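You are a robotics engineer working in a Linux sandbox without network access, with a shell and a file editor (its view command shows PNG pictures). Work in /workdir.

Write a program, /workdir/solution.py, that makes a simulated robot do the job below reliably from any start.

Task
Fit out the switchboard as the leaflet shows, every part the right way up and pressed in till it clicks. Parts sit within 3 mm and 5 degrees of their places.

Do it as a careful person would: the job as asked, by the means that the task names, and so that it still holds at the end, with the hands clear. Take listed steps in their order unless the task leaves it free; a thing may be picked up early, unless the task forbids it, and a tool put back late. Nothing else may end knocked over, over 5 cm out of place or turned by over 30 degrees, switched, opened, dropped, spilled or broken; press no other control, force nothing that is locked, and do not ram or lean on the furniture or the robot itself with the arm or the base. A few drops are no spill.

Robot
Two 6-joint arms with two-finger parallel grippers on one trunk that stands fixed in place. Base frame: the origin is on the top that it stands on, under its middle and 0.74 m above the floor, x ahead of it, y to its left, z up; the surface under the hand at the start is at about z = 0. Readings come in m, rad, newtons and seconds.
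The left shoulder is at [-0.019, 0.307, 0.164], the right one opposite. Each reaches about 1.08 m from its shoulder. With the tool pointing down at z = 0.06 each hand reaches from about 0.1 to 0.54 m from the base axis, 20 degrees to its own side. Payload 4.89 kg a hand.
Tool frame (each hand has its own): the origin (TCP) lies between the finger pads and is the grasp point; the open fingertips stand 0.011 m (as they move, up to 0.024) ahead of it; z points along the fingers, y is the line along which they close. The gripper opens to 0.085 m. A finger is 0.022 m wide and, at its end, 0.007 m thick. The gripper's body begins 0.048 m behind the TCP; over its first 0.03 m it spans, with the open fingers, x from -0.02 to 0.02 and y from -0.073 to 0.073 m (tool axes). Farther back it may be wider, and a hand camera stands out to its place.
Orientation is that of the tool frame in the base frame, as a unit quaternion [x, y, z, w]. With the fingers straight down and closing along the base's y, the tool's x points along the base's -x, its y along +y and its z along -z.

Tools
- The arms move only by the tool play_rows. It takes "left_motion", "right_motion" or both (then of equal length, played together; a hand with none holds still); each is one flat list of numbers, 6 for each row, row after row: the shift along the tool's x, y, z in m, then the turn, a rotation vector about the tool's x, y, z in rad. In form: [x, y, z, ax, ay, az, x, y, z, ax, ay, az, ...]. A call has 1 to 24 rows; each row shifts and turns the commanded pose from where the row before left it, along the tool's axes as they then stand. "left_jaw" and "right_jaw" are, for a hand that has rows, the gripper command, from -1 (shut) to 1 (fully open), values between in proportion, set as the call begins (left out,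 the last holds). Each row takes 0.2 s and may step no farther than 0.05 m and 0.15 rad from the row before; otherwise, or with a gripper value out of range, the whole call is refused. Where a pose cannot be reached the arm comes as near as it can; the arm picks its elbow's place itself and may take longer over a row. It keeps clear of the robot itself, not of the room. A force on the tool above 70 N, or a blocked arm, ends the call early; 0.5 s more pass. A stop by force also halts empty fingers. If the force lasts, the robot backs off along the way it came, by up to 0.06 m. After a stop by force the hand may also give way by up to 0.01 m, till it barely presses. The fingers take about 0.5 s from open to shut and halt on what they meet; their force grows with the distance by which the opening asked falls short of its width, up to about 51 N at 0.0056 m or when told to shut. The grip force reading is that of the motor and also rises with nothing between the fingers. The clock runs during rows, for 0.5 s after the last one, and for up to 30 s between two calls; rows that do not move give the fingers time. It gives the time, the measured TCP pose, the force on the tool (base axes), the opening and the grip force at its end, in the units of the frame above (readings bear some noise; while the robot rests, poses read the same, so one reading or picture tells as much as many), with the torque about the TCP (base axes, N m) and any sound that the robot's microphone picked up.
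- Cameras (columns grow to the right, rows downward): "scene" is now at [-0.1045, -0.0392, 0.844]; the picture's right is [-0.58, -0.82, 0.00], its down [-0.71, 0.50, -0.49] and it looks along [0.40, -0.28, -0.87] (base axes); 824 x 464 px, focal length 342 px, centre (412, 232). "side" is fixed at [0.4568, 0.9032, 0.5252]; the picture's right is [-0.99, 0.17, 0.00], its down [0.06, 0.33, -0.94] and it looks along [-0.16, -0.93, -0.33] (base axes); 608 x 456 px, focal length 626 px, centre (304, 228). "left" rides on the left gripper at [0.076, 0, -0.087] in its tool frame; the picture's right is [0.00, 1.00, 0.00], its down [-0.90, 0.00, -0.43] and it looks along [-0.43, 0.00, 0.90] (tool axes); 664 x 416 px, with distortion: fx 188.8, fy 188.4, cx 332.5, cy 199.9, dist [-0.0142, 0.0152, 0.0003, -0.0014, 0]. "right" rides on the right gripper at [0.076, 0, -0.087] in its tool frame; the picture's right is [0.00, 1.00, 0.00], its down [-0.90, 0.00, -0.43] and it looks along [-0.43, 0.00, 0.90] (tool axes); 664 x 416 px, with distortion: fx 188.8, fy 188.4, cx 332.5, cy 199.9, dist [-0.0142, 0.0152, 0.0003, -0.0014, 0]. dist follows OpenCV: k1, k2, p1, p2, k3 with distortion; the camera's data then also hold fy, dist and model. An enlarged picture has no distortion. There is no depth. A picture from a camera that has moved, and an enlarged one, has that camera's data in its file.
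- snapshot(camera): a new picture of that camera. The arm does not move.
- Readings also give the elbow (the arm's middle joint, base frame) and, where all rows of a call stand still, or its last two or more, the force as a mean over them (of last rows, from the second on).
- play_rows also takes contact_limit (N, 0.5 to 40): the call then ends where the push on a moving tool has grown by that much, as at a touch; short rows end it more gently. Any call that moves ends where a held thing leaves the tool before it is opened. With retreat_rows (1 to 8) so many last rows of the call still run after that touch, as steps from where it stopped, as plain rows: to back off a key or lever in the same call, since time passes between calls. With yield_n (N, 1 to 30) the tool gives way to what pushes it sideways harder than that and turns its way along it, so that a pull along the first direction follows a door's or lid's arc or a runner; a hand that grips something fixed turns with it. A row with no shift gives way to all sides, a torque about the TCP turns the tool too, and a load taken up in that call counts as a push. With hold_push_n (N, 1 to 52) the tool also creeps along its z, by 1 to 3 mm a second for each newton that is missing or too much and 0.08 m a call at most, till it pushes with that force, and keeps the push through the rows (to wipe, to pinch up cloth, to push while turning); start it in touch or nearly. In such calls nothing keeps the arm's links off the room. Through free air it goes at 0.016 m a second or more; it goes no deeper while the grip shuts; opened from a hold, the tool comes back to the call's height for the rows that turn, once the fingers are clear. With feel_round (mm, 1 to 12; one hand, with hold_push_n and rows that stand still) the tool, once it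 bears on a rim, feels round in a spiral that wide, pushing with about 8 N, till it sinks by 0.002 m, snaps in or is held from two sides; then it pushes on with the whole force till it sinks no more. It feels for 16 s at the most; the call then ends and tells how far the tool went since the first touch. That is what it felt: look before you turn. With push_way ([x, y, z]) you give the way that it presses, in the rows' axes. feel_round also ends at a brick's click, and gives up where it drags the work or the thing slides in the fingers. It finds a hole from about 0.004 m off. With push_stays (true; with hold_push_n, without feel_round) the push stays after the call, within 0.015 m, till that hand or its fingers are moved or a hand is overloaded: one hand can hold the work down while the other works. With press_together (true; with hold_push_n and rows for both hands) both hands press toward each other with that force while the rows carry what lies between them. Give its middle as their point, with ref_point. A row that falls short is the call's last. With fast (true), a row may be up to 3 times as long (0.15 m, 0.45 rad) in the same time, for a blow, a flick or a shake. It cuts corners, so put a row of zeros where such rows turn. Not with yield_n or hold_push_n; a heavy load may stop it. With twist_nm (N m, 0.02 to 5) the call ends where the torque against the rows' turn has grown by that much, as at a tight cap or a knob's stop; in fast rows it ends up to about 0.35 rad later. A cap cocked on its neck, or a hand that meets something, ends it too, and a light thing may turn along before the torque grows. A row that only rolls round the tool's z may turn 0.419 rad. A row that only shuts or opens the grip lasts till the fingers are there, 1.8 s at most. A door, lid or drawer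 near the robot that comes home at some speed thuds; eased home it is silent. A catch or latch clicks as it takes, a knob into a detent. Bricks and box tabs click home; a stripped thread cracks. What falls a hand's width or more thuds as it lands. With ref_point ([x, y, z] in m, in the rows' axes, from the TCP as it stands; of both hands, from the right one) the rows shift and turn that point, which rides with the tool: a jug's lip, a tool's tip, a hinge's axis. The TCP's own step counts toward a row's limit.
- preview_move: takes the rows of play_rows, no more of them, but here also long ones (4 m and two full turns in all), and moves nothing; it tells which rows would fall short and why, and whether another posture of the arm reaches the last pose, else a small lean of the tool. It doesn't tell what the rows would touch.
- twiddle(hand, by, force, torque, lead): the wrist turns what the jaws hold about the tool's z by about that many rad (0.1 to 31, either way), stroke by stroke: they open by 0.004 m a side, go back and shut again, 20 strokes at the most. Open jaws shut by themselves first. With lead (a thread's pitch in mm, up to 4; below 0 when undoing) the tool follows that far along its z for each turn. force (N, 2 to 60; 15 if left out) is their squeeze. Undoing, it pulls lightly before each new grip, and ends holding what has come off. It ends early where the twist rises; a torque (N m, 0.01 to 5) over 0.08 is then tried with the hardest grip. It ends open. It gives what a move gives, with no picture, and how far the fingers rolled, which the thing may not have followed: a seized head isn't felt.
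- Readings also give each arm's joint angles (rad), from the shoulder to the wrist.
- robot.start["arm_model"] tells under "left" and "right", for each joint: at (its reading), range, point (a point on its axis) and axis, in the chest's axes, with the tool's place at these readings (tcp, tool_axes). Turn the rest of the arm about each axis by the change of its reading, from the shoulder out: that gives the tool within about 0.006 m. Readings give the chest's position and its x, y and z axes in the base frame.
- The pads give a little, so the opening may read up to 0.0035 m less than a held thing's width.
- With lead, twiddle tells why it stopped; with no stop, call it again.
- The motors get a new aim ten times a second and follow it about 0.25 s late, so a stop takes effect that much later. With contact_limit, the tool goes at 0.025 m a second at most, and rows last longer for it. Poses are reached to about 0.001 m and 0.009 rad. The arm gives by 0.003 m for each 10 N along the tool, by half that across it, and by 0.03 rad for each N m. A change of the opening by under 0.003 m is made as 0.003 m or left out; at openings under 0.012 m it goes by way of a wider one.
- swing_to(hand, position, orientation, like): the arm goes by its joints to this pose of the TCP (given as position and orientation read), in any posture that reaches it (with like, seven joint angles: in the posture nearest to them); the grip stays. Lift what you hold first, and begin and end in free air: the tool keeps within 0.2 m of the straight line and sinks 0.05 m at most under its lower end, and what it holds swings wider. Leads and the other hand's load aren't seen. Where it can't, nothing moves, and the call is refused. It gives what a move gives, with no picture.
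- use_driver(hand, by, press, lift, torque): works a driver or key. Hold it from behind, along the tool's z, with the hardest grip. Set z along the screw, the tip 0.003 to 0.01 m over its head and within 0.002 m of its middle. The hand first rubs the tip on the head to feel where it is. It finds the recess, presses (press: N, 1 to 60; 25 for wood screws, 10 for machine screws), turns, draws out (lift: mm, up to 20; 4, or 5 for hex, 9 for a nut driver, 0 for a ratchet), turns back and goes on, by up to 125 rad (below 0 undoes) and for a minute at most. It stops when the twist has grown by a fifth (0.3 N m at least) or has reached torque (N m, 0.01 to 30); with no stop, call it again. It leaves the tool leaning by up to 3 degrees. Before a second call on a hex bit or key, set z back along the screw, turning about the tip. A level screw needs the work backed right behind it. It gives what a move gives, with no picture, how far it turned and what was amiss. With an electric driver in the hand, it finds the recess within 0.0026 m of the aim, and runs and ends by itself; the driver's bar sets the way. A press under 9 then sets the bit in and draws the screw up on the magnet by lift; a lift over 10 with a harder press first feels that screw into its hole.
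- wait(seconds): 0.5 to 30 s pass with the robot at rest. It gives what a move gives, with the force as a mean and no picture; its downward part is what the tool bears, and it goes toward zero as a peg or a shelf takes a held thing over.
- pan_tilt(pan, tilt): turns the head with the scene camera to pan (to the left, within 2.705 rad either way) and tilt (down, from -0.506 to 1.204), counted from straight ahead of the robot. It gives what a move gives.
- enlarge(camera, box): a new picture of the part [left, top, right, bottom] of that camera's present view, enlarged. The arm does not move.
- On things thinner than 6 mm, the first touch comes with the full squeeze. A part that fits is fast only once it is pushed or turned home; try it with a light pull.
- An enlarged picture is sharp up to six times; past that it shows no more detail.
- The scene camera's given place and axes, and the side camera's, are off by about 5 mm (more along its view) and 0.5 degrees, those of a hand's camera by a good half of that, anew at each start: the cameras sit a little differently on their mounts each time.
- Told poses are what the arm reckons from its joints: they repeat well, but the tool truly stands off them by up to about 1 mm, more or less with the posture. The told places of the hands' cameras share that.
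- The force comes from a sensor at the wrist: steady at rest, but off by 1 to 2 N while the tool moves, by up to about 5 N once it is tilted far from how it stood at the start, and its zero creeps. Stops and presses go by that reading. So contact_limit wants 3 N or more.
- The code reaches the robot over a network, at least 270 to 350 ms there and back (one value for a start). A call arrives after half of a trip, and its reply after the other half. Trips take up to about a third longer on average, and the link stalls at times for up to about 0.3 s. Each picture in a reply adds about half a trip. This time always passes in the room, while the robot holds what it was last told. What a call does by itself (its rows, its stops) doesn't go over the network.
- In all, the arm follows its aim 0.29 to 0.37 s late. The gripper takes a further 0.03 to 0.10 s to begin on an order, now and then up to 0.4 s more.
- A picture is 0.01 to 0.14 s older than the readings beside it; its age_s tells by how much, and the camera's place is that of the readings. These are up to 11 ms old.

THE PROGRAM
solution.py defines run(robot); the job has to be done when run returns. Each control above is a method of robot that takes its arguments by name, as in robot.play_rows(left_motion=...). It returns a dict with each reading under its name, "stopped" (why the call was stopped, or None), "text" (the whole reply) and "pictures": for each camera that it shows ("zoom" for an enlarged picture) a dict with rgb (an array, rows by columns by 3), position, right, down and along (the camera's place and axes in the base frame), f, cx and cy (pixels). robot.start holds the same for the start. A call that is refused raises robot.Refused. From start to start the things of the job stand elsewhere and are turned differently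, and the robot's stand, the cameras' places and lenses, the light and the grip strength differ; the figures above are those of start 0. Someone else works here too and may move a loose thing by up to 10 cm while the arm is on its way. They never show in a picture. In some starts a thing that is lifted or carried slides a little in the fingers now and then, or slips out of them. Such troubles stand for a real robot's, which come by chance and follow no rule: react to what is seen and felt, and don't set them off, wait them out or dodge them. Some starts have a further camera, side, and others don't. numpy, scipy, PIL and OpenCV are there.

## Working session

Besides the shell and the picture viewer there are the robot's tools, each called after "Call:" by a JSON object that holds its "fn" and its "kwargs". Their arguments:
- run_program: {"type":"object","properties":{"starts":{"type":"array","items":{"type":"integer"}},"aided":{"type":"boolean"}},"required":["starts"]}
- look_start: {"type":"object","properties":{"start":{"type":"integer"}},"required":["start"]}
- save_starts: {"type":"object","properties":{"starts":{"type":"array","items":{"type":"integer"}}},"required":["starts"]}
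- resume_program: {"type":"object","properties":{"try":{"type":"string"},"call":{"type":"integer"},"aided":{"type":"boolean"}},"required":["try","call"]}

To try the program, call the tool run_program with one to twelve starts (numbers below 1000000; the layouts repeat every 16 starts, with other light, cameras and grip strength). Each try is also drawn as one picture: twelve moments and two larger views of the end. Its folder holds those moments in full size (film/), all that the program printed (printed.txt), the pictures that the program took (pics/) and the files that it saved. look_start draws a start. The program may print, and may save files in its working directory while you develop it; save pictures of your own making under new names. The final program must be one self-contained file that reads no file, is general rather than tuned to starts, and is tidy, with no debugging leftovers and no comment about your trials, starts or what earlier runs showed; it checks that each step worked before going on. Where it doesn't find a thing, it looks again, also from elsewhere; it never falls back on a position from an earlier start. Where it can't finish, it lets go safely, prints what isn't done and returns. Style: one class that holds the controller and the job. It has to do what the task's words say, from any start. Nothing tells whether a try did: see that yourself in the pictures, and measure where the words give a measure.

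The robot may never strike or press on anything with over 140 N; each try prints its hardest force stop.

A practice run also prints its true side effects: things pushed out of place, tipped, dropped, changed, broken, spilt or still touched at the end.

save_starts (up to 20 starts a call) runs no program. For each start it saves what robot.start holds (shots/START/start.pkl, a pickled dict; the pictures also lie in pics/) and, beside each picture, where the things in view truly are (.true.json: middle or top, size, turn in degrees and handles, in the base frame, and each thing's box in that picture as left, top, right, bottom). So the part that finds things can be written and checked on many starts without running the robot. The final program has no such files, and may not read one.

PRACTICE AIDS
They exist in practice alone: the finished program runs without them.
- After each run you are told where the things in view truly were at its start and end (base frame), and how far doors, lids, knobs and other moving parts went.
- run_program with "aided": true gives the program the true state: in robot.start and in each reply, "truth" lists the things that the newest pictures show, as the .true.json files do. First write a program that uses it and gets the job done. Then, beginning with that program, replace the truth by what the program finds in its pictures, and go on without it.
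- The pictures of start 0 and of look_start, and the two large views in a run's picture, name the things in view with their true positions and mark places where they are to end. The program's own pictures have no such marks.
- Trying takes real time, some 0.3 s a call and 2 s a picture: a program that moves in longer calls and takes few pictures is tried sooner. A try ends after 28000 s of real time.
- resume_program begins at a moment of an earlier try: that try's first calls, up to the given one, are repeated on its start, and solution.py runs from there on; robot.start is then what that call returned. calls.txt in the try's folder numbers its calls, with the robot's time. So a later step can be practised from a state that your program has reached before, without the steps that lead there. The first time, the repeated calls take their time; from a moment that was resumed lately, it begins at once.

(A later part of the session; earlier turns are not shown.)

```bash
cd /workdir/dev; cat job.py
```

```text
# ------------------------------------------------------------------ the job

# The box, its board and the plugs' rest, and the wall on the right, in the box's frame.
FIXTURE_BLOCKS = ((0, 0, 279.5, 175.5, 8), (0, REST_Y, 140, 40, REST_TOP), (0, REST_Y, 167.5, 40, 3.3))
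FIXTURES = Record(
    inner=np.array([*KINDS['box'].inner, *[block(*base, 0, top) for *base, top in FIXTURE_BLOCKS]]),
    edges=np.vstack([KINDS['box'].edges, outline(0, 0, 236.6, 136.5, BOX_RIM, inward=True, step=4),
                     uprights(0, 0, 244.6, 144.5, 8, BOX_RIM, 1, 4),
                     *[circle(x, y, 9, 3) for x in (-131, 131) for y in (-80.2, 80.2)],
                     *[outline(*base, top, step=4) for *base, top in FIXTURE_BLOCKS],
                     *[outline(*base, 0, -1, step=4) for *base, _ in FIXTURE_BLOCKS]]))
RIGHT_WALL = block(700, 0, 200, 2000, 0, 1000)[None]
ROBOT_FEET = np.eye(4), np.array([block(*ARM_BASE / MM, 170, 170, 0, 220), block(-20, 0, 150, 110, 0, 110)])
FREE_SPOTS = np.array(list(product((0.3, 0.34, 0.38), np.arange(-0.85, 0.06, 0.05))))
GIVE = 0.45 * MM
SWEEPS = ((0.3, np.pi / 2, (-0.88, -0.66, -0.44, -0.22, 0.0)), (0.33, -np.pi / 2, (-0.78, -0.55, -0.33, -0.11)))
LEFT_PARK = (0.35, 0.38, 0.42)
RIGHT_PARK = pointing_down((0.3, -0.15, 0.3), np.pi)
# Heading, lean, offset and height of the hand for the pictures of the box.
BOX_OVERVIEW = (180, 25, (0.03, 0), 0.26)
BOX_CLOSE_UPS = ((270, 0, (0.04, 0.02), 0.2), (180, 25, (0.03, 0), 0.19), (90, 0, (0.04, -0.02), 0.17))
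# Plates pass under the arm's shoulder at this height, and go along the rows in a lane further out.
PLATE_HEIGHT = 0.069
LANE_OFFSET, LANE_HEIGHT = 0.07, 0.085
LEAST_MARGIN = 8 * MM
TRIES = 12
HARDEST_PRESS, HARDEST_GRIPPED_PUSH = 55, 22


def require(condition, trouble):
    if not condition:
        raise RuntimeError(trouble)


class SwitchboardFitter:
    """Fits out the switchboard with the right hand, guided by that hand's camera."""

    def __init__(self, robot):
        self.robot = robot
        self.state = robot.start
        self.troubles = (RuntimeError, ValueError, robot.Refused)
        self.chance = np.random.default_rng(0)
        self.drift, self.allowance = np.zeros((2, 3))
        self.aim = self.told_pose()
        self.mount = TOLD_MOUNT
        self.tint = self.box = self.held = self.placed = None
        self.steps, self.fitted, self.things, self.doubted, self.furniture = leaflet(), [], [], [], []
        self.sweeps = self.setbacks = self.latched = 0
        self.snapped = False

    # ---- the job

    def fit_out(self):
        try:
            self.set_up()
            for step in self.steps:
                self.fit(step)
                self.refasten()
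        except (LookupError, *self.troubles) as trouble:
            print(f'Giving up: {trouble}.')
        self.withdraw()
        undone = [step.name for step in self.steps[len(self.fitted):]]
        print('Not fitted: ' + ', '.join(undone) if undone else 'Every part is fitted.')

    def set_up(self):
        """Clear the left hand away, find the box, calibrate the camera on it and find the parts."""
        self.park_left()
        self.move(raised(self.aim, max(0.34 - self.aim[2, 3], 0.01)))
        for _ in range(4):
            try:
                views = self.sweep()
                self.tint = table_tint(views)
                self.calibrate(views)
                self.furniture = [(self.box, RIGHT_WALL), *find_leaflet(views, self.tint)]
                self.take_stock(views)
                return
            except self.troubles as trouble:
                print(f'Setting up: {trouble}.')
                self.note('TROUBLE', trouble)
        raise LookupError('the box could not be measured')

    def fit(self, step):
        goal = self.box @ rigid(step.shift)
        self.snapped, self.doubted, self.allowance = False, [], np.zeros(3)
        for self.setbacks in range(TRIES):
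            self.note('==', len(self.fitted), step.name)
            try:
                if self.setbacks:
                    self.recover(goal)
                if not (self.held or self.placed):
                    self.fetch(step.name, goal)
                if self.held:
                    self.insert(step, goal)
                self.press_home(step, goal)
                self.fitted.append(step)
                self.save(f'{len(self.fitted):02d}')
                return
            except self.troubles as trouble:
                print(f'{step.name}: {trouble}.')
                self.note('TROUBLE', trouble)
        raise RuntimeError(f'the {step.name} would not go in')

    def refasten(self):
        """If a part was heard to pop loose, press the middle and the last part again till it has snapped back."""
        free = [step for step in self.fitted if not self.shortfall(raised(self.press_pose(step), 2 * MM), 0, 0)]
        middle = min(free, key=lambda step: np.linalg.norm(step.shift[:2]), default=self.fitted[-1])
        for step in (middle, self.fitted[-1], middle):
            if self.latched < len(self.fitted):
                self.snapped = False
                self.press(step, 2 * MM)
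        if self.latched < len(self.fitted):
            print(f'With the {self.fitted[-1].name} in its place, one click has not been heard.')
        self.latched = len(self.fitted)

    def recover(self, goal):
        """Get the hand clear after a mishap, and put down what it can't fit as it holds it."""
        self.play([self.aim], may_stop=True)
        lost = bool(self.held and not self.holds())
        if lost:
            at_seat = self.held.chances > 0 and np.linalg.norm((self.held_pose() - goal)[:2, 3]) < 0.02
            self.doubted.append(Record(name=self.held.name, pose=self.held_pose()))
            self.held, self.placed, self.things = None, self.held if at_seat else None, []
        if not self.held:
            self.play([self.aim], max(self.state['right_opening'] + 4 * MM, 0.02), may_stop=True)
        plate = self.held and self.held.kind.family == 'plate'
        height = PLATE_HEIGHT - self.held_pose()[2, 3] if plate else self.travel_height(self.aim) - self.aim[2, 3]
        self.shift((max(height, 0) + 0.05 * lost) * EZ, may_stop=True)
        if self.held:
            self.held.chances -= 1
            if self.held.chances <= 0:
                self.put_aside()

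    def withdraw(self):
        """Put down what is still held and take the hand away."""
        try:
            if self.held and self.holds():
                self.put_aside()
            self.travel(RIGHT_PARK)
        except self.troubles as trouble:
            print(f'While withdrawing: {trouble}.')
            if self.held:
                self.shift((0, 0, -self.aim[2, 3]), 4 * MM, may_stop=True, contact_limit=5)
                self.play([self.aim], self.held.grip.opening, may_stop=True)
            self.shift((0, 0, 0.08), may_stop=True)

    # ---- moving

    def told_pose(self, hand='right'):
        turn = Rotation.from_quat(self.state[hand + '_orientation']).as_rotvec()
        return rigid(self.state[hand + '_position'] + self.drift, turn)

    def held_pose(self):
        return self.aim @ self.held.pose

    def holds(self):
        return self.state['right_opening'] > self.held.grip.width / 2

    def play(self, poses, opening=None, may_stop=False, **options):
        """Take the right hand through these poses. Tells whether it got there, where a stop is allowed."""
        if opening is not None:
            options['right_jaw'] = float(np.clip(2 * opening / FULL_OPENING - 1, -1, 1))
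        for first in range(0, len(poses), 24):
            batch, load = poses[first:first + 24], np.linalg.norm(self.state['right_ft_force'])
            self.state = self.robot.play_rows(right_motion=rows_between([self.aim, *batch]), **options)
            heard = self.state['text'].partition('heard')[2]
            self.snapped |= 'snap' in heard
            self.latched += heard.count('snap') - heard.count('pop')
            told, stopped = self.told_pose(), self.state['stopped'] or ''
            miss = twist(inverse(batch[-1]) @ told)
            self.note('play', len(batch), options, 'miss', miss * 1e3, 'F', self.state['right_ft_force'], 'open', self.state['right_opening'], self.state['text'].split('head pan')[-1].partition('\n')[2].replace('\n', ' | '))
            give = max(load, np.linalg.norm(self.state['right_ft_force'])) * GIVE
            self.aim = batch[-1]
            if stopped or np.linalg.norm(miss[:3]) > 3 * MM + give or np.linalg.norm(miss[3:]) > 0.025 + 5 * give:
                self.note('TEXT', stopped, '|', self.state['text'].split('time')[0][:300])
                self.aim = told
                if "row's line" in stopped:
                    nearest = min(batch, key=lambda pose: np.linalg.norm(pose[:3, 3] - told[:3, 3]))
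                    self.aim = rigid(told[:3, 3] - nearest[:3, 3]) @ nearest
                require(may_stop, 'the hand was stopped' if stopped else 'the hand fell short')
                return False
        return True

    def shift(self, way, stride=0.045, **options):
        return self.play(straight(self.aim, rigid(way) @ self.aim, stride), **options)

    def move(self, target, **options):
        return self.play(straight(self.aim, target), **options)

    def route_to(self, target):
        """A route over everything on the table that the arm can follow to a pose, or None."""
        for margin in (0.02, 0.04, 0.07):
            way = route(self.aim, target, self.travel_height(target), margin)
            some = way[::-int(np.ceil(len(way) / 24))][::-1]
            text = self.robot.preview_move(right_motion=rows_between([self.aim, *some]))['text']
            if 'short' not in text:
                return way
            self.note('preview', margin, len(some), text[:250])
        return None

    def travel(self, target, opening=None):
        for may_stop in (True, False):
            way = self.route_to(target) or route(self.aim, target, self.travel_height(target), 0.07)
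            if self.play(way, opening, may_stop):
                break
            require(not self.state['stopped'], 'the hand was stopped on its way')

    def travel_height(self, target):
        """The height at which the hand, and what it holds, clears everything on the table."""
        points = hand_points(FULL_OPENING / 2)
        if self.held:
            points = np.vstack([points, surroundings(self.held.kind, self.held.pose, 0)])
        hang = -min((points @ pose[2, :3]).min() for pose in (self.aim, target))
        tops = [step.shift[2] + step.kind.size[2] for step in self.fitted]
        tops += [bounds(thing)[1][0, 5] for thing in self.things]
        if self.placed:
            step = self.steps[len(self.fitted)]
            tops.append(step.shift[2] + step.kind.size[2] + step.catch)
        return max([0.07] + tops) + hang + 0.012

    def park_left(self):
        start = self.told_pose('left')
        up = raised(start, LEFT_PARK[2] - start[2, 3])
        poses = [start, *straight(start, up), *straight(up, rigid(LEFT_PARK - up[:3, 3]) @ up)]
        for first in range(0, len(poses) - 1, 24):
            self.state = self.robot.play_rows(left_motion=rows_between(poses[first:first + 25]))

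    # ---- looking

    def look(self, points=None):
        """An enlarged picture from the hand camera that holds these points, or all that lies ahead."""
        box = (166, 15, 498, 223)
        if points is not None:
            pixels = project(Record(pose=self.aim @ self.mount, f=188.8, centre=(332, 200)), points)
            low, high = np.maximum(pixels.min(0), (90, 0)), np.minimum(pixels.max(0), (574, 330))
            half = np.array([1.6, 1]) * max((high - low)[0] / 3.2, (high - low)[1] / 2, 40)
            middle = np.clip((low + high) / 2, half, (664, 416) - half)
            box = np.r_[middle - half, middle + half]
        picture = self.robot.enlarge(camera='right', box=[int(round(side)) for side in box])['pictures']['zoom']
        axes = Rotation.from_matrix(np.c_[picture['right'], picture['down'], picture['along']])
        tool = rigid(picture['position'], axes.as_rotvec()) @ inverse(TOLD_MOUNT)
        tool[:3, 3] = (tool[:3, 3] + self.state['right_position']) / 2 + self.drift
        if np.linalg.norm(twist(inverse(self.aim) @ tool)[3:]) > 0.012:
            self.aim = tool
        self.aim = rigid(tool[:3, 3] - self.aim[:3, 3]) @ self.aim
        return Record(image=cv2.GaussianBlur(picture['rgb'].astype(np.float32), (0, 0), 0.8), f=picture['f'],
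                      centre=np.array([picture['cx'], picture['cy']]), tool=tool, pose=tool @ self.mount,
                      solids=[(tool, finger_boxes(self.state['right_opening']))])

    def sweep(self):
        """Pictures of the whole work area, each time from somewhere else."""
        x, heading, line = SWEEPS[self.sweeps % 2]
        jitter = self.chance.uniform(-0.03, 0.03, 3) * (self.sweeps > 1)
        self.sweeps += 1
        views = []
        for y in line if self.aim[1, 3] < ARM_BASE[1] else line[::-1]:
            self.travel(pointing_down(jitter + (x, y, 0.3), heading), FULL_OPENING)
            views.append(self.look())
            self.show('sweep', views[-1])
        return views

    def calibrate(self, views):
        """Find the box in the views, look at it from all round, and fit it and the camera's mount to that."""
        def spot(views):
            boxes = [thing for thing in find_things(views, self.tint, ['box', 'cover plate']) if thing.name == 'box']
            require(boxes, 'the box is not to be seen')
            return boxes[0].pose @ flat(0, 0, 0, np.pi * (boxes[0].pose[0, 1] < 0))

        def look(box, heading, lean, offset, height, margin=0.025):
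            self.travel(pointing_down((*(box[:2, 3] + offset), height), np.radians(heading), np.radians(lean)))
            return self.look(surroundings(KINDS['box'], box, margin))

        close = [look(spot(views), *BOX_OVERVIEW, 0.09)]
        box = spot(close)
        close += [look(box, *stand) for stand in BOX_CLOSE_UPS]
        fit = solve_mount(close, box)
        self.note('mount', twist(inverse(TOLD_MOUNT) @ fit.mount) * 1e3, 'box', twist(fit.box) * 1e3, fit.support)
        for view in close: self.show('box', view, (KINDS['box'], fit.box))
        require(fit.support > 0.4, 'the pictures of the box do not agree')
        self.mount, self.box = fit.mount, fit.box
        for view in views:
            view.pose = view.tool @ self.mount

    def missing(self):
        """The names of the parts that are neither fitted nor known to lie anywhere."""
        names = [step.name for step in self.steps[len(self.fitted):]]
        for thing in self.things:
            names.remove(thing.name)
        return names

    def take_stock(self, views):
        """Find the parts that stand on the table, and the plugs that stand in their rest."""
        self.things = []
        board = [(self.box, block(0, 0, 244, 144, 0, 66)[None])]
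< truncated lines 296-515 >
...                continue
                if not self.shortfall(grasp, grip.opening, 2 * MM, thing):
                    cost = self.grasp_cost(grip, margin, grasp, place) + gap / 0.005 + turn / 4
                    options.append(Record(thing=thing, grip=grip, spot=None, poses=(grasp, place), cost=cost))
        return sorted(options, key=lambda option: option.cost)

    def staging_options(self, things):
        """Ways to take one of the things and put it on a free spot within easy reach, the best first."""
        grips = self.grips_on(things[0])
        for way in resting_ways(things[0]):
            takes = []
            for grip in grips:
                lift = max(2.5 * MM - apply(way @ grip.pose, hand_points(grip.opening))[:, 2].min(), 0)
                if lift > 7 * MM or (way @ grip.pose)[2, 2] > -0.3:
                    continue
                grip = altered(grip, pose=inverse(way) @ raised(way @ grip.pose, lift))
                for thing, skew, roll in product(things, (0, 12, -12, 24, -24), (0, 10, -10, 20, -20)):
                    hold = askew(grip, thing.pose[2, :3], skew, roll)
                    margin = column_margin(thing.pose @ hold.pose)
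                    if margin > 0:
                        cost = self.grasp_cost(hold, margin, thing.pose @ grip.pose, way @ grip.pose)
                        takes.append((cost, thing, hold))
            for _, thing, grip in sorted(takes, key=lambda take: take[0])[:400]:
                grasp = thing.pose @ grip.pose
                if not self.shortfall(grasp, grip.opening, 2 * MM, thing):
                    spot = self.free_spot(way, grip.pose, grip.opening, thing.pose, thing)
                    if spot is not None:
                        yield Record(thing=thing, grip=grip, spot=spot, poses=(grasp, spot @ grip.pose))

    def free_spot(self, way, tool, opening, near, without=None):
        """The nearest pose on the free table in which the hand can put down a part that it holds like this."""
        solids = self.obstacles(without)
        spots = sorted(FREE_SPOTS, key=lambda spot: np.linalg.norm(spot - near[:2, 3]))
        spots = [spot for spot in spots if headroom(np.array([(*spot, 0)]), solids, 0.055) > -MM][:16]
        yaws = yaw_of(self.box) + np.radians([0, 45, -45, 90, -90, 135, -135, 180])
        for yaw, spot in product(yaws if standing(way) else self.chance.permutation(yaws), spots):
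            pose = flat(*spot, 0, yaw) @ way
            if column_margin(pose @ tool) > 0.015 and not self.shortfall(pose @ tool, opening, 2 * MM, without):
                return pose
        return None

    def plan(self, name, goal):
        """The best way, of those that the arm can follow, to take a part for fitting it or else for shifting it."""
        for things in self.choices(name):
            family, lists = KINDS[things[0].name].family, []
            if things[0].name == name and (standing(things[0].pose) or family in ('plug', 'plate')):
                lists.append(self.grip_options(things, goal))
            if family != 'plate':
                lists.append(self.staging_options(things))
            for options in lists:
                for option in islice(options, 25):
                    if all(self.route_to(outward(pose, -4 * MM)) for pose in option.poses):
                        return option
        self.doubted += [thing for thing in self.things if thing.name == name]
        self.things = []
        raise RuntimeError('it lies out of reach')

    # ---- handling

    def fetch(self, name, goal):
        """Take a part of this kind in a grip that serves to fit it, by way of a free spot if need be."""
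        for _ in range(5):
            option = self.plan(name, goal)
            if option.spot is None:
                self.pick(option.thing, option.grip, 3)
                self.sight_held()
                return
            self.note('staging', option.spot[:3, 3] * 1e3, option.spot[:3, 2])
            self.pick(option.thing, option.grip, 0)
            self.set_down(option.spot)
        raise RuntimeError('no grip serves to fit it')

    def pick(self, thing, grip, chances):
        """Take a part, with so many chances to fit it. If that fails, the table has to be looked over anew."""
        self.note('grip', np.round(grip.point * 1e3), round(np.degrees(yaw_of(grip.pose))), np.round(grip.pose[:3, 2], 2))
        across = thing.pose[:3, :3] @ grip.across
        self.travel(rigid(0.05 * unit(EZ - across[2] * across)) @ thing.pose @ grip.pose, grip.opening)
        known, self.things = self.things, []
        if standing(thing.pose):
            expected, thing.pose = thing.pose, self.sight_standing(thing)
            if abs(yaw_of(inverse(expected) @ thing.pose)) > 1:
                self.things = known
                raise RuntimeError('it stands another way round')
        if not standing(thing.pose): self.show('lying', self.look(surroundings(KINDS[thing.name], thing.pose, 20 * MM)), (KINDS[thing.name].all_round, thing.pose))
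        self.move(thing.pose @ grip.pose, contact_limit=8)
        self.close_on(thing.name, grip, inverse(grip.pose), thing.pose, chances)
        self.things = [other for other in known if other is not thing]
        room = LANE_HEIGHT - thing.pose[2, 3] if self.held.kind.family == 'plate' else 1
        self.shift((0, 0, np.clip(room, 0.012, 0.05)))

    def close_on(self, name, grip, pose, origin, chances):
        self.play([self.aim], 0)
        require(grip.width - 3 * MM < self.state['right_opening'] < grip.opening - 6 * MM,
                'the fingers did not close on it')
        self.held = Record(name=name, kind=KINDS[name], pose=pose, grip=grip, origin=origin, support=0.68,
                           chances=chances)

    def take_out(self, pose):
        """Take hold again of a part that has not gone into its seat."""
        part = self.placed
        opening = part.grip.width + 4 * MM
        tool = flat(*pose[:3, 3], yaw_of(pose)) @ part.grip.pose
        tool = raised(tool, self.shortfall(tool, opening, 0.7 * MM))
        self.travel(raised(tool, 0.02), opening)
        if not self.move(tool, may_stop=True, contact_limit=6):
            self.shift((0, 0, 2 * MM))
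        known, self.things, self.placed = self.things, [], None
        self.close_on(part.name, part.grip, inverse(self.aim) @ flat(*pose[:3, 3], yaw_of(pose)), part.origin, 3)
        self.things = known

    def let_go(self, clearance):
        """Open the fingers by this much and draw them up past the part's top."""
        opening = self.held.grip.width + clearance
        top = surroundings(self.held.kind, self.held_pose(), 0)[:, 2].max()
        depth = top - apply(self.aim, hand_points(opening))[:, 2].min()
        self.held = None
        self.play([self.aim], opening, may_stop=True)
        self.shift((0, 0, depth + 0.012))

    def put_aside(self):
        """Put the held part down: on a free spot if it is small and stands by itself, or else where it came from."""
        held, spot = self.held, None
        if held.kind.family in ('module', 'knob'):
            spot = self.free_spot(np.eye(4), inverse(held.pose), held.grip.opening, self.aim)
        self.set_down(held.origin if spot is None else spot)

    def set_down(self, spot):
        held = self.held
        self.carry(raised(spot, 0.022))
        self.move(raised(spot, 0.022) @ inverse(held.pose))
        self.shift((0, 0, -0.026), 2 * MM, may_stop=True, contact_limit=4)
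        require(self.holds(), 'it slipped out of the fingers')
        sure = standing(spot) and standing(held.origin)
        self.things = [*self.things, Record(name=held.name, pose=spot)] if sure else []
        self.let_go(9 * MM)

    def carry(self, target):
        """Bring the held part to a pose; a plate goes low, and is watched for tilting on its way."""
        if self.held.kind.family != 'plate':
            self.travel(target @ inverse(self.held.pose))
            return
        start = self.held_pose()
        self.shift(max(PLATE_HEIGHT - start[2, 3], 0) * EZ)
        if np.linalg.norm((target - start)[:2, 3]) > 0.01:
            for end in (start, target):
                lane = flat(self.box[0, 3] + LANE_OFFSET, end[1, 3], LANE_HEIGHT, yaw_of(target))
                self.move(lane @ inverse(self.held.pose), contact_limit=6)
                self.sight_held()
                self.move(lane @ inverse(self.held.pose))
        self.move(raised(target, PLATE_HEIGHT - target[2, 3]) @ inverse(self.held.pose), contact_limit=6)
        self.move(target @ inverse(self.held.pose))

    def align(self, step, goal, hover):
        """Hang the held part at a hover pose, as square to its goal as the step wants; gives its pose there."""
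        pose = self.sight_over(goal)
        for _ in range(6):
            self.depth_left(step, goal)
            if (np.abs(twist(inverse(goal) @ pose)[3:]) < step.squareness).all():
                break
            tool = hover @ inverse(pose) @ self.aim
            self.play([*straight(self.aim, tool @ rigid(turn=(0, 0, 0.03))), tool])
            pose = self.sight_over(goal)
        return pose

    def depth_left(self, step, goal):
        """How far short of its seat the held part has to be let go; one that has slid too far is put aside."""
        tool = goal @ inverse(self.held.pose)
        gap = max(self.shortfall(tool, self.held.grip.width + 4 * MM, 0.7 * MM), 1.5 * MM)
        if gap > step.catch + 2 * MM or column_margin(raised(tool, gap)) < LEAST_MARGIN / 4:
            self.put_aside()
            raise RuntimeError('it has slid too far in the fingers')
        return gap

    def insert(self, step, goal):
        """Lower the held part into its seat as far as the fingers can go, and let go of it."""
        hover = raised(goal, step.hover)
        if step.name == 'grid frame':
            # From right above it would hide the box, so it is aimed from beside that.
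            hover = hover @ flat(-0.07, 0.012, 0)
        self.carry(hover)
        way = (goal - self.align(step, goal, hover))[:3, 3]
        gap = self.depth_left(step, goal)
        self.shift((way + self.allowance) * (1, 1, 0))
        floor = self.aim[2, 3] + way[2]

        def lower(force):
            """Tells whether the part has got as deep as it has to."""
            self.shift((0, 0, floor + gap - self.aim[2, 3]), 2 * MM, may_stop=True, contact_limit=force)
            require(self.holds(), 'it slipped out of the fingers')
            self.note('inserted', (self.aim[2, 3] - floor) * 1e3, 'gap', gap * 1e3)
            return self.aim[2, 3] - floor < max(gap + MM, step.catch)

        if not lower(6):
            require(self.state['stopped'] and step.kind.family != 'plate', 'it would not go down')
            self.feel_way_in()
            require(self.aim[2, 3] - floor < max(gap + MM, step.catch), 'it caught on the way in')
        if step.kind.family == 'plug':
            lower(18)
            self.push(floor - 2 * MM, HARDEST_GRIPPED_PUSH)
        self.placed = self.held
        self.let_go(4 * MM)

    def feel_way_in(self):
        """Let the held part, which has caught on a rim, feel round for its opening."""
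        self.play([self.aim] * 2, may_stop=True, hold_push_n=12, feel_round=3, push_way=(-self.aim[2, :3]).tolist())
        self.note('felt')
        self.aim = rigid((self.told_pose() - self.aim)[:3, 3]) @ self.aim
        require(self.holds(), 'it slipped out of the fingers')

    def press_home(self, step, goal):
        """Press a part that was let go at its seat until it snaps in; take it out again if it can't."""
        for attempt in range(6):
            if self.snapped:
                break
            pose = self.sight_loose(step, goal)
            self.require_placed(pose is not None)
            offset = (pose - goal)[:3, 3]
            aside = np.linalg.norm(offset[:2]) > 2.5 * MM
            if attempt > 3 and np.linalg.norm(offset) < 2.5 * MM:
                break
            if offset[2] > step.within_grasp and (aside or attempt > 1 or offset[2] > step.proud):
                if step.kind.family == 'plate' and not aside:
                    self.allowance = self.allowance - offset / 2
                self.take_out(pose)
                raise RuntimeError('it did not go home')
            if step.kind.family == 'plate' and offset[2] > 3 * MM:
                self.nudge(apply(pose, step.spot), 0.02 * pose[:3, 2] - offset)
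            self.require_placed(self.press(step, max(offset[2], 2 * MM)))
        else:
            require(self.snapped, 'it did not snap in')
        self.placed = None

    def require_placed(self, found):
        if not found:
            self.placed, self.things = None, []
            raise RuntimeError('it is not at its seat')

    def fingertips_on(self, point):
        """The pose in which the leading edge of the fingertips touches a point."""
        grip = make_grip((0, 0, 0), 270, 16, 0)
        return rigid(point - self.box[:3, 3]) @ self.box @ grip.pose @ rigid((FINGER_WIDTH / 2, 0, 0))

    def press_pose(self, step):
        return self.fingertips_on(apply(self.box, step.shift + step.spot))

    def press(self, step, proud):
        """Press with the fingertips on a part that stands proud of its seat; tells whether they met it."""
        touch = self.press_pose(step)
        self.travel(raised(touch, 0.035), step.straddle)
        self.move(raised(touch, proud + 2 * MM), may_stop=True, contact_limit=15)
        force = self.push(touch[2, 3] - 5 * MM, HARDEST_PRESS)
        self.shift((0, 0, 0.035), may_stop=True)
        return self.snapped or force > 5

    def push(self, floor, hardest):
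        """Push ever harder, till something snaps in or the hand sinks to a height; ease off and give the force."""
        while not self.snapped and self.state['right_ft_force'][2] < hardest and self.told_pose()[2, 3] > floor:
            # The arm gives most along the tool, so a leaning tool pushes plumb if it is sent partly that way.
            way = self.aim[:3, 2] * (self.state['right_ft_force'][2] > 5) - EZ
            if not self.shift(3.9 * MM * unit(way), MM, may_stop=True):
                break
        self.note('pressed', (self.told_pose()[2, 3] - floor) * 1e3, self.state['right_ft_force'], self.snapped)
        force = self.state['right_ft_force'][2]
        self.shift((self.told_pose() - self.aim)[:3, 3], may_stop=True)
        return force

    def nudge(self, point, way):
        """Drag a plate that rests on a rim this way, with the fingertips laid lightly on a point of it."""
        way = way * (1, 1, 0)
        self.note('nudge', way * 1e3)
        self.travel(raised(self.fingertips_on(point), 0.02), 0)
        self.move(raised(self.fingertips_on(point), 3 * MM), may_stop=True, contact_limit=4)
        self.shift((0, 0, -0.008), MM, may_stop=True, contact_limit=4)
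        self.shift(way + 0.7 * MM * unit(way) - MM * EZ, MM, may_stop=True)
        self.shift((0, 0, 0.035))
```

```bash
cd /workdir/dev; sed -n 292,520p job.py
```

```text
    def take_stock(self, views):
        """Find the parts that stand on the table, and the plugs that stand in their rest."""
        self.things = []
        board = [(self.box, block(0, 0, 244, 144, 0, 66)[None])]
        for thing in find_things(views, self.tint, self.missing(), board):
            kind, turn = KINDS[thing.name], yaw_of(inverse(thing.pose) @ self.box)
            if kind.turns == 1:
                thing.pose = thing.pose @ flat(0, 0, 0, turn - wrap(turn, np.pi) * (kind.family == 'plate'))
            place = apply(inverse(self.box), thing.pose[:3, 3]) / MM
            doubts = sum(np.linalg.norm((other.pose - thing.pose)[:2, 3]) < 0.015 for other in self.doubted)
            if kind.family == 'plate' or doubts < 2 and (kind.family != 'plug' or abs(place[1] - REST_Y) < 10):
                self.things.append(thing)
        for thing in self.things: self.note('found', thing.name, thing.pose[:3, 3] * 1e3, round(np.degrees(yaw_of(thing.pose))), round(thing.merit, 2))
        self.note('stock', len(self.things), self.missing())

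    def known_scene(self):
        """The edges that the known things account for, and the solids behind which nothing is sought."""
        plates = [thing for thing in self.things if KINDS[thing.name].family == 'plate']
        return Record(box=self.box,
                      models=[(FIXTURES, self.box), (assembly(self.fitted), self.box),
                              *[(KINDS[plate.name], plate.pose) for plate in plates]],
                      solids=[ROBOT_FEET, *self.furniture,
                              *[bounds(thing) for thing in self.things if KINDS[thing.name].family != 'plate']])

    def hunt(self, views):
        """Look closely at whatever is odd in the views, for missing parts that have fallen over."""
        self.save(f'hunt{self.calls:04d}')
        doubts = [over_ground(self.box, thing.pose[:2, 3]) for thing in self.doubted[-1:]]
        for point in doubts + odd_spots(views, self.known_scene(), 0.045):
            names = [name for name in dict.fromkeys(self.missing()) if KINDS[name].family != 'plate'][:3]
            if not names:
                return
            close = list(islice(self.views_round(point, 0.08), 3))
            if len(close) < 2:
                continue
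            scene = self.known_scene()
            fits = {name: fit_fallen(close, scene, KINDS[name], point) for name in names}
            name = max(names, key=lambda name: fits[name].length)
            fit = fits[name]
            if fit.length > 0:
                again = fit_fallen(close, scene, KINDS[name], apply(fit.pose, KINDS[name].size * EZ / 2))
                fit = max(fit, again, key=lambda fit: fit.length)
            self.note('odd', point * 1e3, 0, name, fit.pose[:3, 3] * 1e3, fit.pose[:3, 2], round(fit.share, 2), round(fit.length * 1e3))
            for view in close: self.show('odd', view, (KINDS[name].all_round, fit.pose))
            if fit.share > LEAST_SHARE:
                self.things.append(Record(name=name, pose=fit.pose))

    def hunt_plate(self, name):
        """Measure a plate from several sides, for it may lean on something: where it seems to lie, or was lost."""
        seen = [thing for thing in self.things if thing.name == name]
        self.things = [thing for thing in self.things if thing.name != name]
        for near in seen + [thing for thing in self.doubted if thing.name == name][-1:]:
            point = np.r_[near.pose[:2, 3], 0.035]
            close = list(islice(self.views_round(point, 0.17), 3))
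            fit = fit_fallen(close, self.known_scene(), KINDS[name], point, near.pose)
            self.note('leaning', point * 1e3, len(close), fit.pose[:3, 3] * 1e3, fit.pose[:3, 2], round(fit.share, 2), round(fit.length * 1e3))
            for view in close: self.show('odd', view, (KINDS[name].all_round, fit.pose))
            if fit.share > LEAST_SHARE:
                level = flat(*fit.pose[:2, 3], 0, yaw_of(fit.pose))
                seen = [Record(name=name, pose=fit.pose if fit.pose[2, 3] > 2 * MM else level)]
                break
        self.things += seen

    def look_for(self, name):
        """Look the table over, twice if a part is missing, and then hunt for that."""
        views = self.sweep()
        self.take_stock(views)
        for _ in range(2):
            if self.missing():
                views += self.sweep()
                self.take_stock(views)
            if KINDS[name].family == 'plate':
                self.hunt_plate(name)
            elif self.missing():
                self.hunt(views)
            if any(thing.name == name for thing in self.things):
                return
        raise LookupError(f'no {name} is to be seen')

    def choices(self, name):
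        """Groups of parts to take from next: strays on the switchboard, this kind fallen over, this kind standing."""
        if all(thing.name != name for thing in self.things):
            self.look_for(name)
        groups = [[thing] for thing in self.things if on_switchboard(self.box, thing.pose[:3, 3])]
        groups += [[thing] for thing in self.things if thing.name == name and not standing(thing.pose)]
        groups += [[thing for thing in self.things if thing.name == name and standing(thing.pose)]]
        return [group for group in groups if group]

    def anchor(self, view, solids=()):
        """Shift a view, and the hand's reckoned place, so that the switchboard lies where it is known to."""
        board = assembly(self.fitted)
        moves = move_grid(*[(way, 2.4 * MM, 0.4 * MM) for way in (SHIFT_X, SHIFT_Y, SHIFT_Z)])
        starts = [self.box, *search_poses(view, board, self.box, solids, moves, most=2)]
        fit = max((refine_pose([view], board, start, [1 * MM] * 3 + [1e-4] * 3, solids, (1.1, 0.8, 0.6, 0.4), self.box)
                   for start in starts), key=lambda fit: fit.support)
        drift = np.clip(self.drift + (self.box - fit.pose)[:3, 3] * (fit.support > 0.35), -3 * MM, 3 * MM)
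        back, self.drift = rigid(drift - self.drift), drift
        self.note('anchor', back[:3, 3] * 1e3, drift * 1e3, round(fit.support, 2), round(fit.count))
        view.pose, view.tool, self.aim = back @ view.pose, back @ view.tool, back @ self.aim
        view.solids = [(back @ pose, boxes) for pose, boxes in view.solids]

    def views_round(self, point, reach):
        """Pictures that look down on a point, and this far round it, from different sides."""
        for heading, lean in ((90, 0), (180, 25), (270, 0), (135, 45), (225, 45), (180, 5)):
            pose = pointing_down((0, 0, 0), np.radians(heading), np.radians(lean))
            camera = pose @ self.mount
            pose[:3, 3] = point - camera[:3, 3] - 0.33 * camera[:3, 2]
            while arm_margin(pose) < 0.04 and np.linalg.norm(pose[:2, 3] - ARM_BASE) < 0.45:
                pose = outward(pose, 0.01)
            way = not self.shortfall(pose, FULL_OPENING, 0.02) and self.route_to(pose)
            if way:
                self.play(way, FULL_OPENING)
                yield self.look(point + box_corners((-reach, -reach, -0.02), (reach, reach, 0.02)))

    def sight_held(self, *others):
        """Measure how the held part lies in the fingers, in a picture that also shows its other poses."""
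        held = self.held
        require(self.holds(), 'it slipped out of the fingers')

        def look():
            poses = (self.held_pose(), *others)
            return self.look(np.vstack([surroundings(held.kind, pose, 20 * MM) for pose in poses]))

        view = look()
        fit = fit_held([view], held)
        if fit.support < held.support - 0.08:
            self.note('doubt', round(fit.support, 2))
            self.shift((0.008, 0.008, 0.012))
            aside = look()
            self.show('aside', aside)
            self.shift((-0.008, -0.008, -0.012))
            view = look()
            fit = fit_held([view, aside], held, widely=True)
        self.note('held', twist(held.grip.pose @ fit.pose) * 1e3, round(fit.support, 2), round(fit.count))
        if not others: self.show('held', view, (held.kind, view.tool @ fit.pose))
        require(fit.support > 0.35, 'it is not seen to lie well in the fingers')
        held.pose, held.support = fit.pose, fit.support
        return view

    def sight_over(self, goal):
        """Where the held part is, by a picture that shows it together with the switchboard."""
        view = self.sight_held(goal)
        self.anchor(view, [(view.tool @ self.held.pose, self.held.kind.inner)])
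        self.show('align', view, (self.held.kind, view.tool @ self.held.pose), (assembly(self.fitted), self.box))
        self.note('at', twist(inverse(goal) @ view.tool @ self.held.pose) * 1e3)
        return view.tool @ self.held.pose

    def sight_loose(self, step, goal):
        """The pose of a part that was let go at its seat, or None if it is not there."""
        tool = goal @ self.placed.grip.pose
        self.travel(raised(tool, self.travel_height(tool) - tool[2, 3]), FULL_OPENING)
        view = self.look(surroundings(step.kind, goal, 25 * MM))
        self.anchor(view, [(goal, step.kind.inner)])
        board = [(self.box, assembly(self.fitted).inner)]
        fits = [refine_pose([view], step.kind, goal @ start, [1.5 * MM] * 2 + [3 * MM] + [0.03] * 3, board,
                            (2, 1.5, 1, 0.7, 0.5)) for start in loose_poses(step)]
        fit = max(fits, key=lambda fit: fit.support - (fit.pose - goal)[2, 3] / 0.2)
        self.show('loose', view, (step.kind, fit.pose))
        self.note('loose', twist(inverse(goal) @ fit.pose) * 1e3, np.array([f.support for f in fits]), evidence(view, step.kind, fit))
        return fit.pose if evidence(view, step.kind, fit) > LEAST_EVIDENCE else None

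    def sight_standing(self, thing):
        """The pose of a part on the table that is still about where it was seen, the way round that it shows."""
        kind = KINDS[thing.name]
        view = self.look(surroundings(kind, thing.pose, 20 * MM))
        fits = [fit_level([view], kind, thing.pose @ flat(0, 0, 0, 2 * np.pi * way / kind.turns), 6 * MM, 0.08,
                          lift=1.2 * MM) for way in range(kind.turns)]
        rates = [evidence(view, kind, fit) - 0.1 * (way > 0) for way, fit in enumerate(fits)]
        self.note('pick', thing.name, twist(inverse(thing.pose) @ fits[0].pose) * 1e3, fits[0].support, np.array(rates))
        self.show('pick', view, (kind, fits[0].pose))
        if max(rates) < LEAST_EVIDENCE:
            self.doubted.append(thing)
            raise RuntimeError('it no longer lies where it was seen')
        return fits[np.argmax(rates)].pose

    # ---- planning

    def obstacles(self, without=None):
        solids = [(self.box, FIXTURES.inner), *self.furniture]
        solids += [bounds(thing) for thing in self.things if thing is not without]
        for step in self.fitted:
            seated = Record(name=step.name, pose=self.box @ rigid(step.shift))
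            solids.append(bounds(seated) if step.kind.family == 'plate' else (seated.pose, step.kind.inner))
        return solids

    def shortfall(self, tool, opening, margin, without=None, depth=1):
        """How far above this pose the hand, as far back as this depth, has to stay to keep clear of everything."""
        points = hand_points(opening)
        return max(0, margin - headroom(apply(tool, points[points[:, 2] > -depth]), self.obstacles(without), margin))

    def grips_on(self, thing):
        """The grips that suit the way a part lies."""
        if standing(thing.pose) or KINDS[thing.name].family == 'plate':
            return grips_for(thing.name)
        grips = []
        for grip in grips_all_round(thing.name):
            grasp = thing.pose @ grip.pose
            if grasp[2, 2] < -0.35 and abs(grasp[2, 1]) < 0.65:
                lift = self.shortfall(grasp, grip.opening, 2.1 * MM, thing, depth=0.015)
                if lift < 7 * MM:
                    grips.append(altered(grip, pose=inverse(thing.pose) @ raised(grasp, lift),
                                         cost=grip.cost + lift / (3 * MM)))
        return grips

    def grasp_cost(self, grip, margin, *tools):
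        """What speaks against a grip; after a setback chance has a say, so that another one is tried."""
        return (grip.cost + max(slant(tool) for tool in tools) + (max(0, 0.018 - margin) / 0.0032) ** 2
                + self.setbacks * self.chance.random())

    def grip_options(self, things, goal):
        """Ways to take one of the things that also serve to fit it, the best first."""
        options = []
        for grip in self.grips_on(things[0]):
            place = goal @ grip.pose
            if place[2, 2] > -0.4 or arm_margin(place) < 0:
                continue
            gap = self.shortfall(place, grip.width + 4 * MM, 0.7 * MM)
            place = raised(place, gap)
            for thing in things:
                grasp = thing.pose @ grip.pose
                margin = min(column_margin(grasp), column_margin(place))
                turn = winding(grasp, place)
                if gap > 0.015 or margin < LEAST_MARGIN or turn > np.pi and KINDS[thing.name].family == 'plate':
                    continue
                if not self.shortfall(grasp, grip.opening, 2 * MM, thing):
                    cost = self.grasp_cost(grip, margin, grasp, place) + gap / 0.005 + turn / 4
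                    options.append(Record(thing=thing, grip=grip, spot=None, poses=(grasp, place), cost=cost))
        return sorted(options, key=lambda option: option.cost)
```

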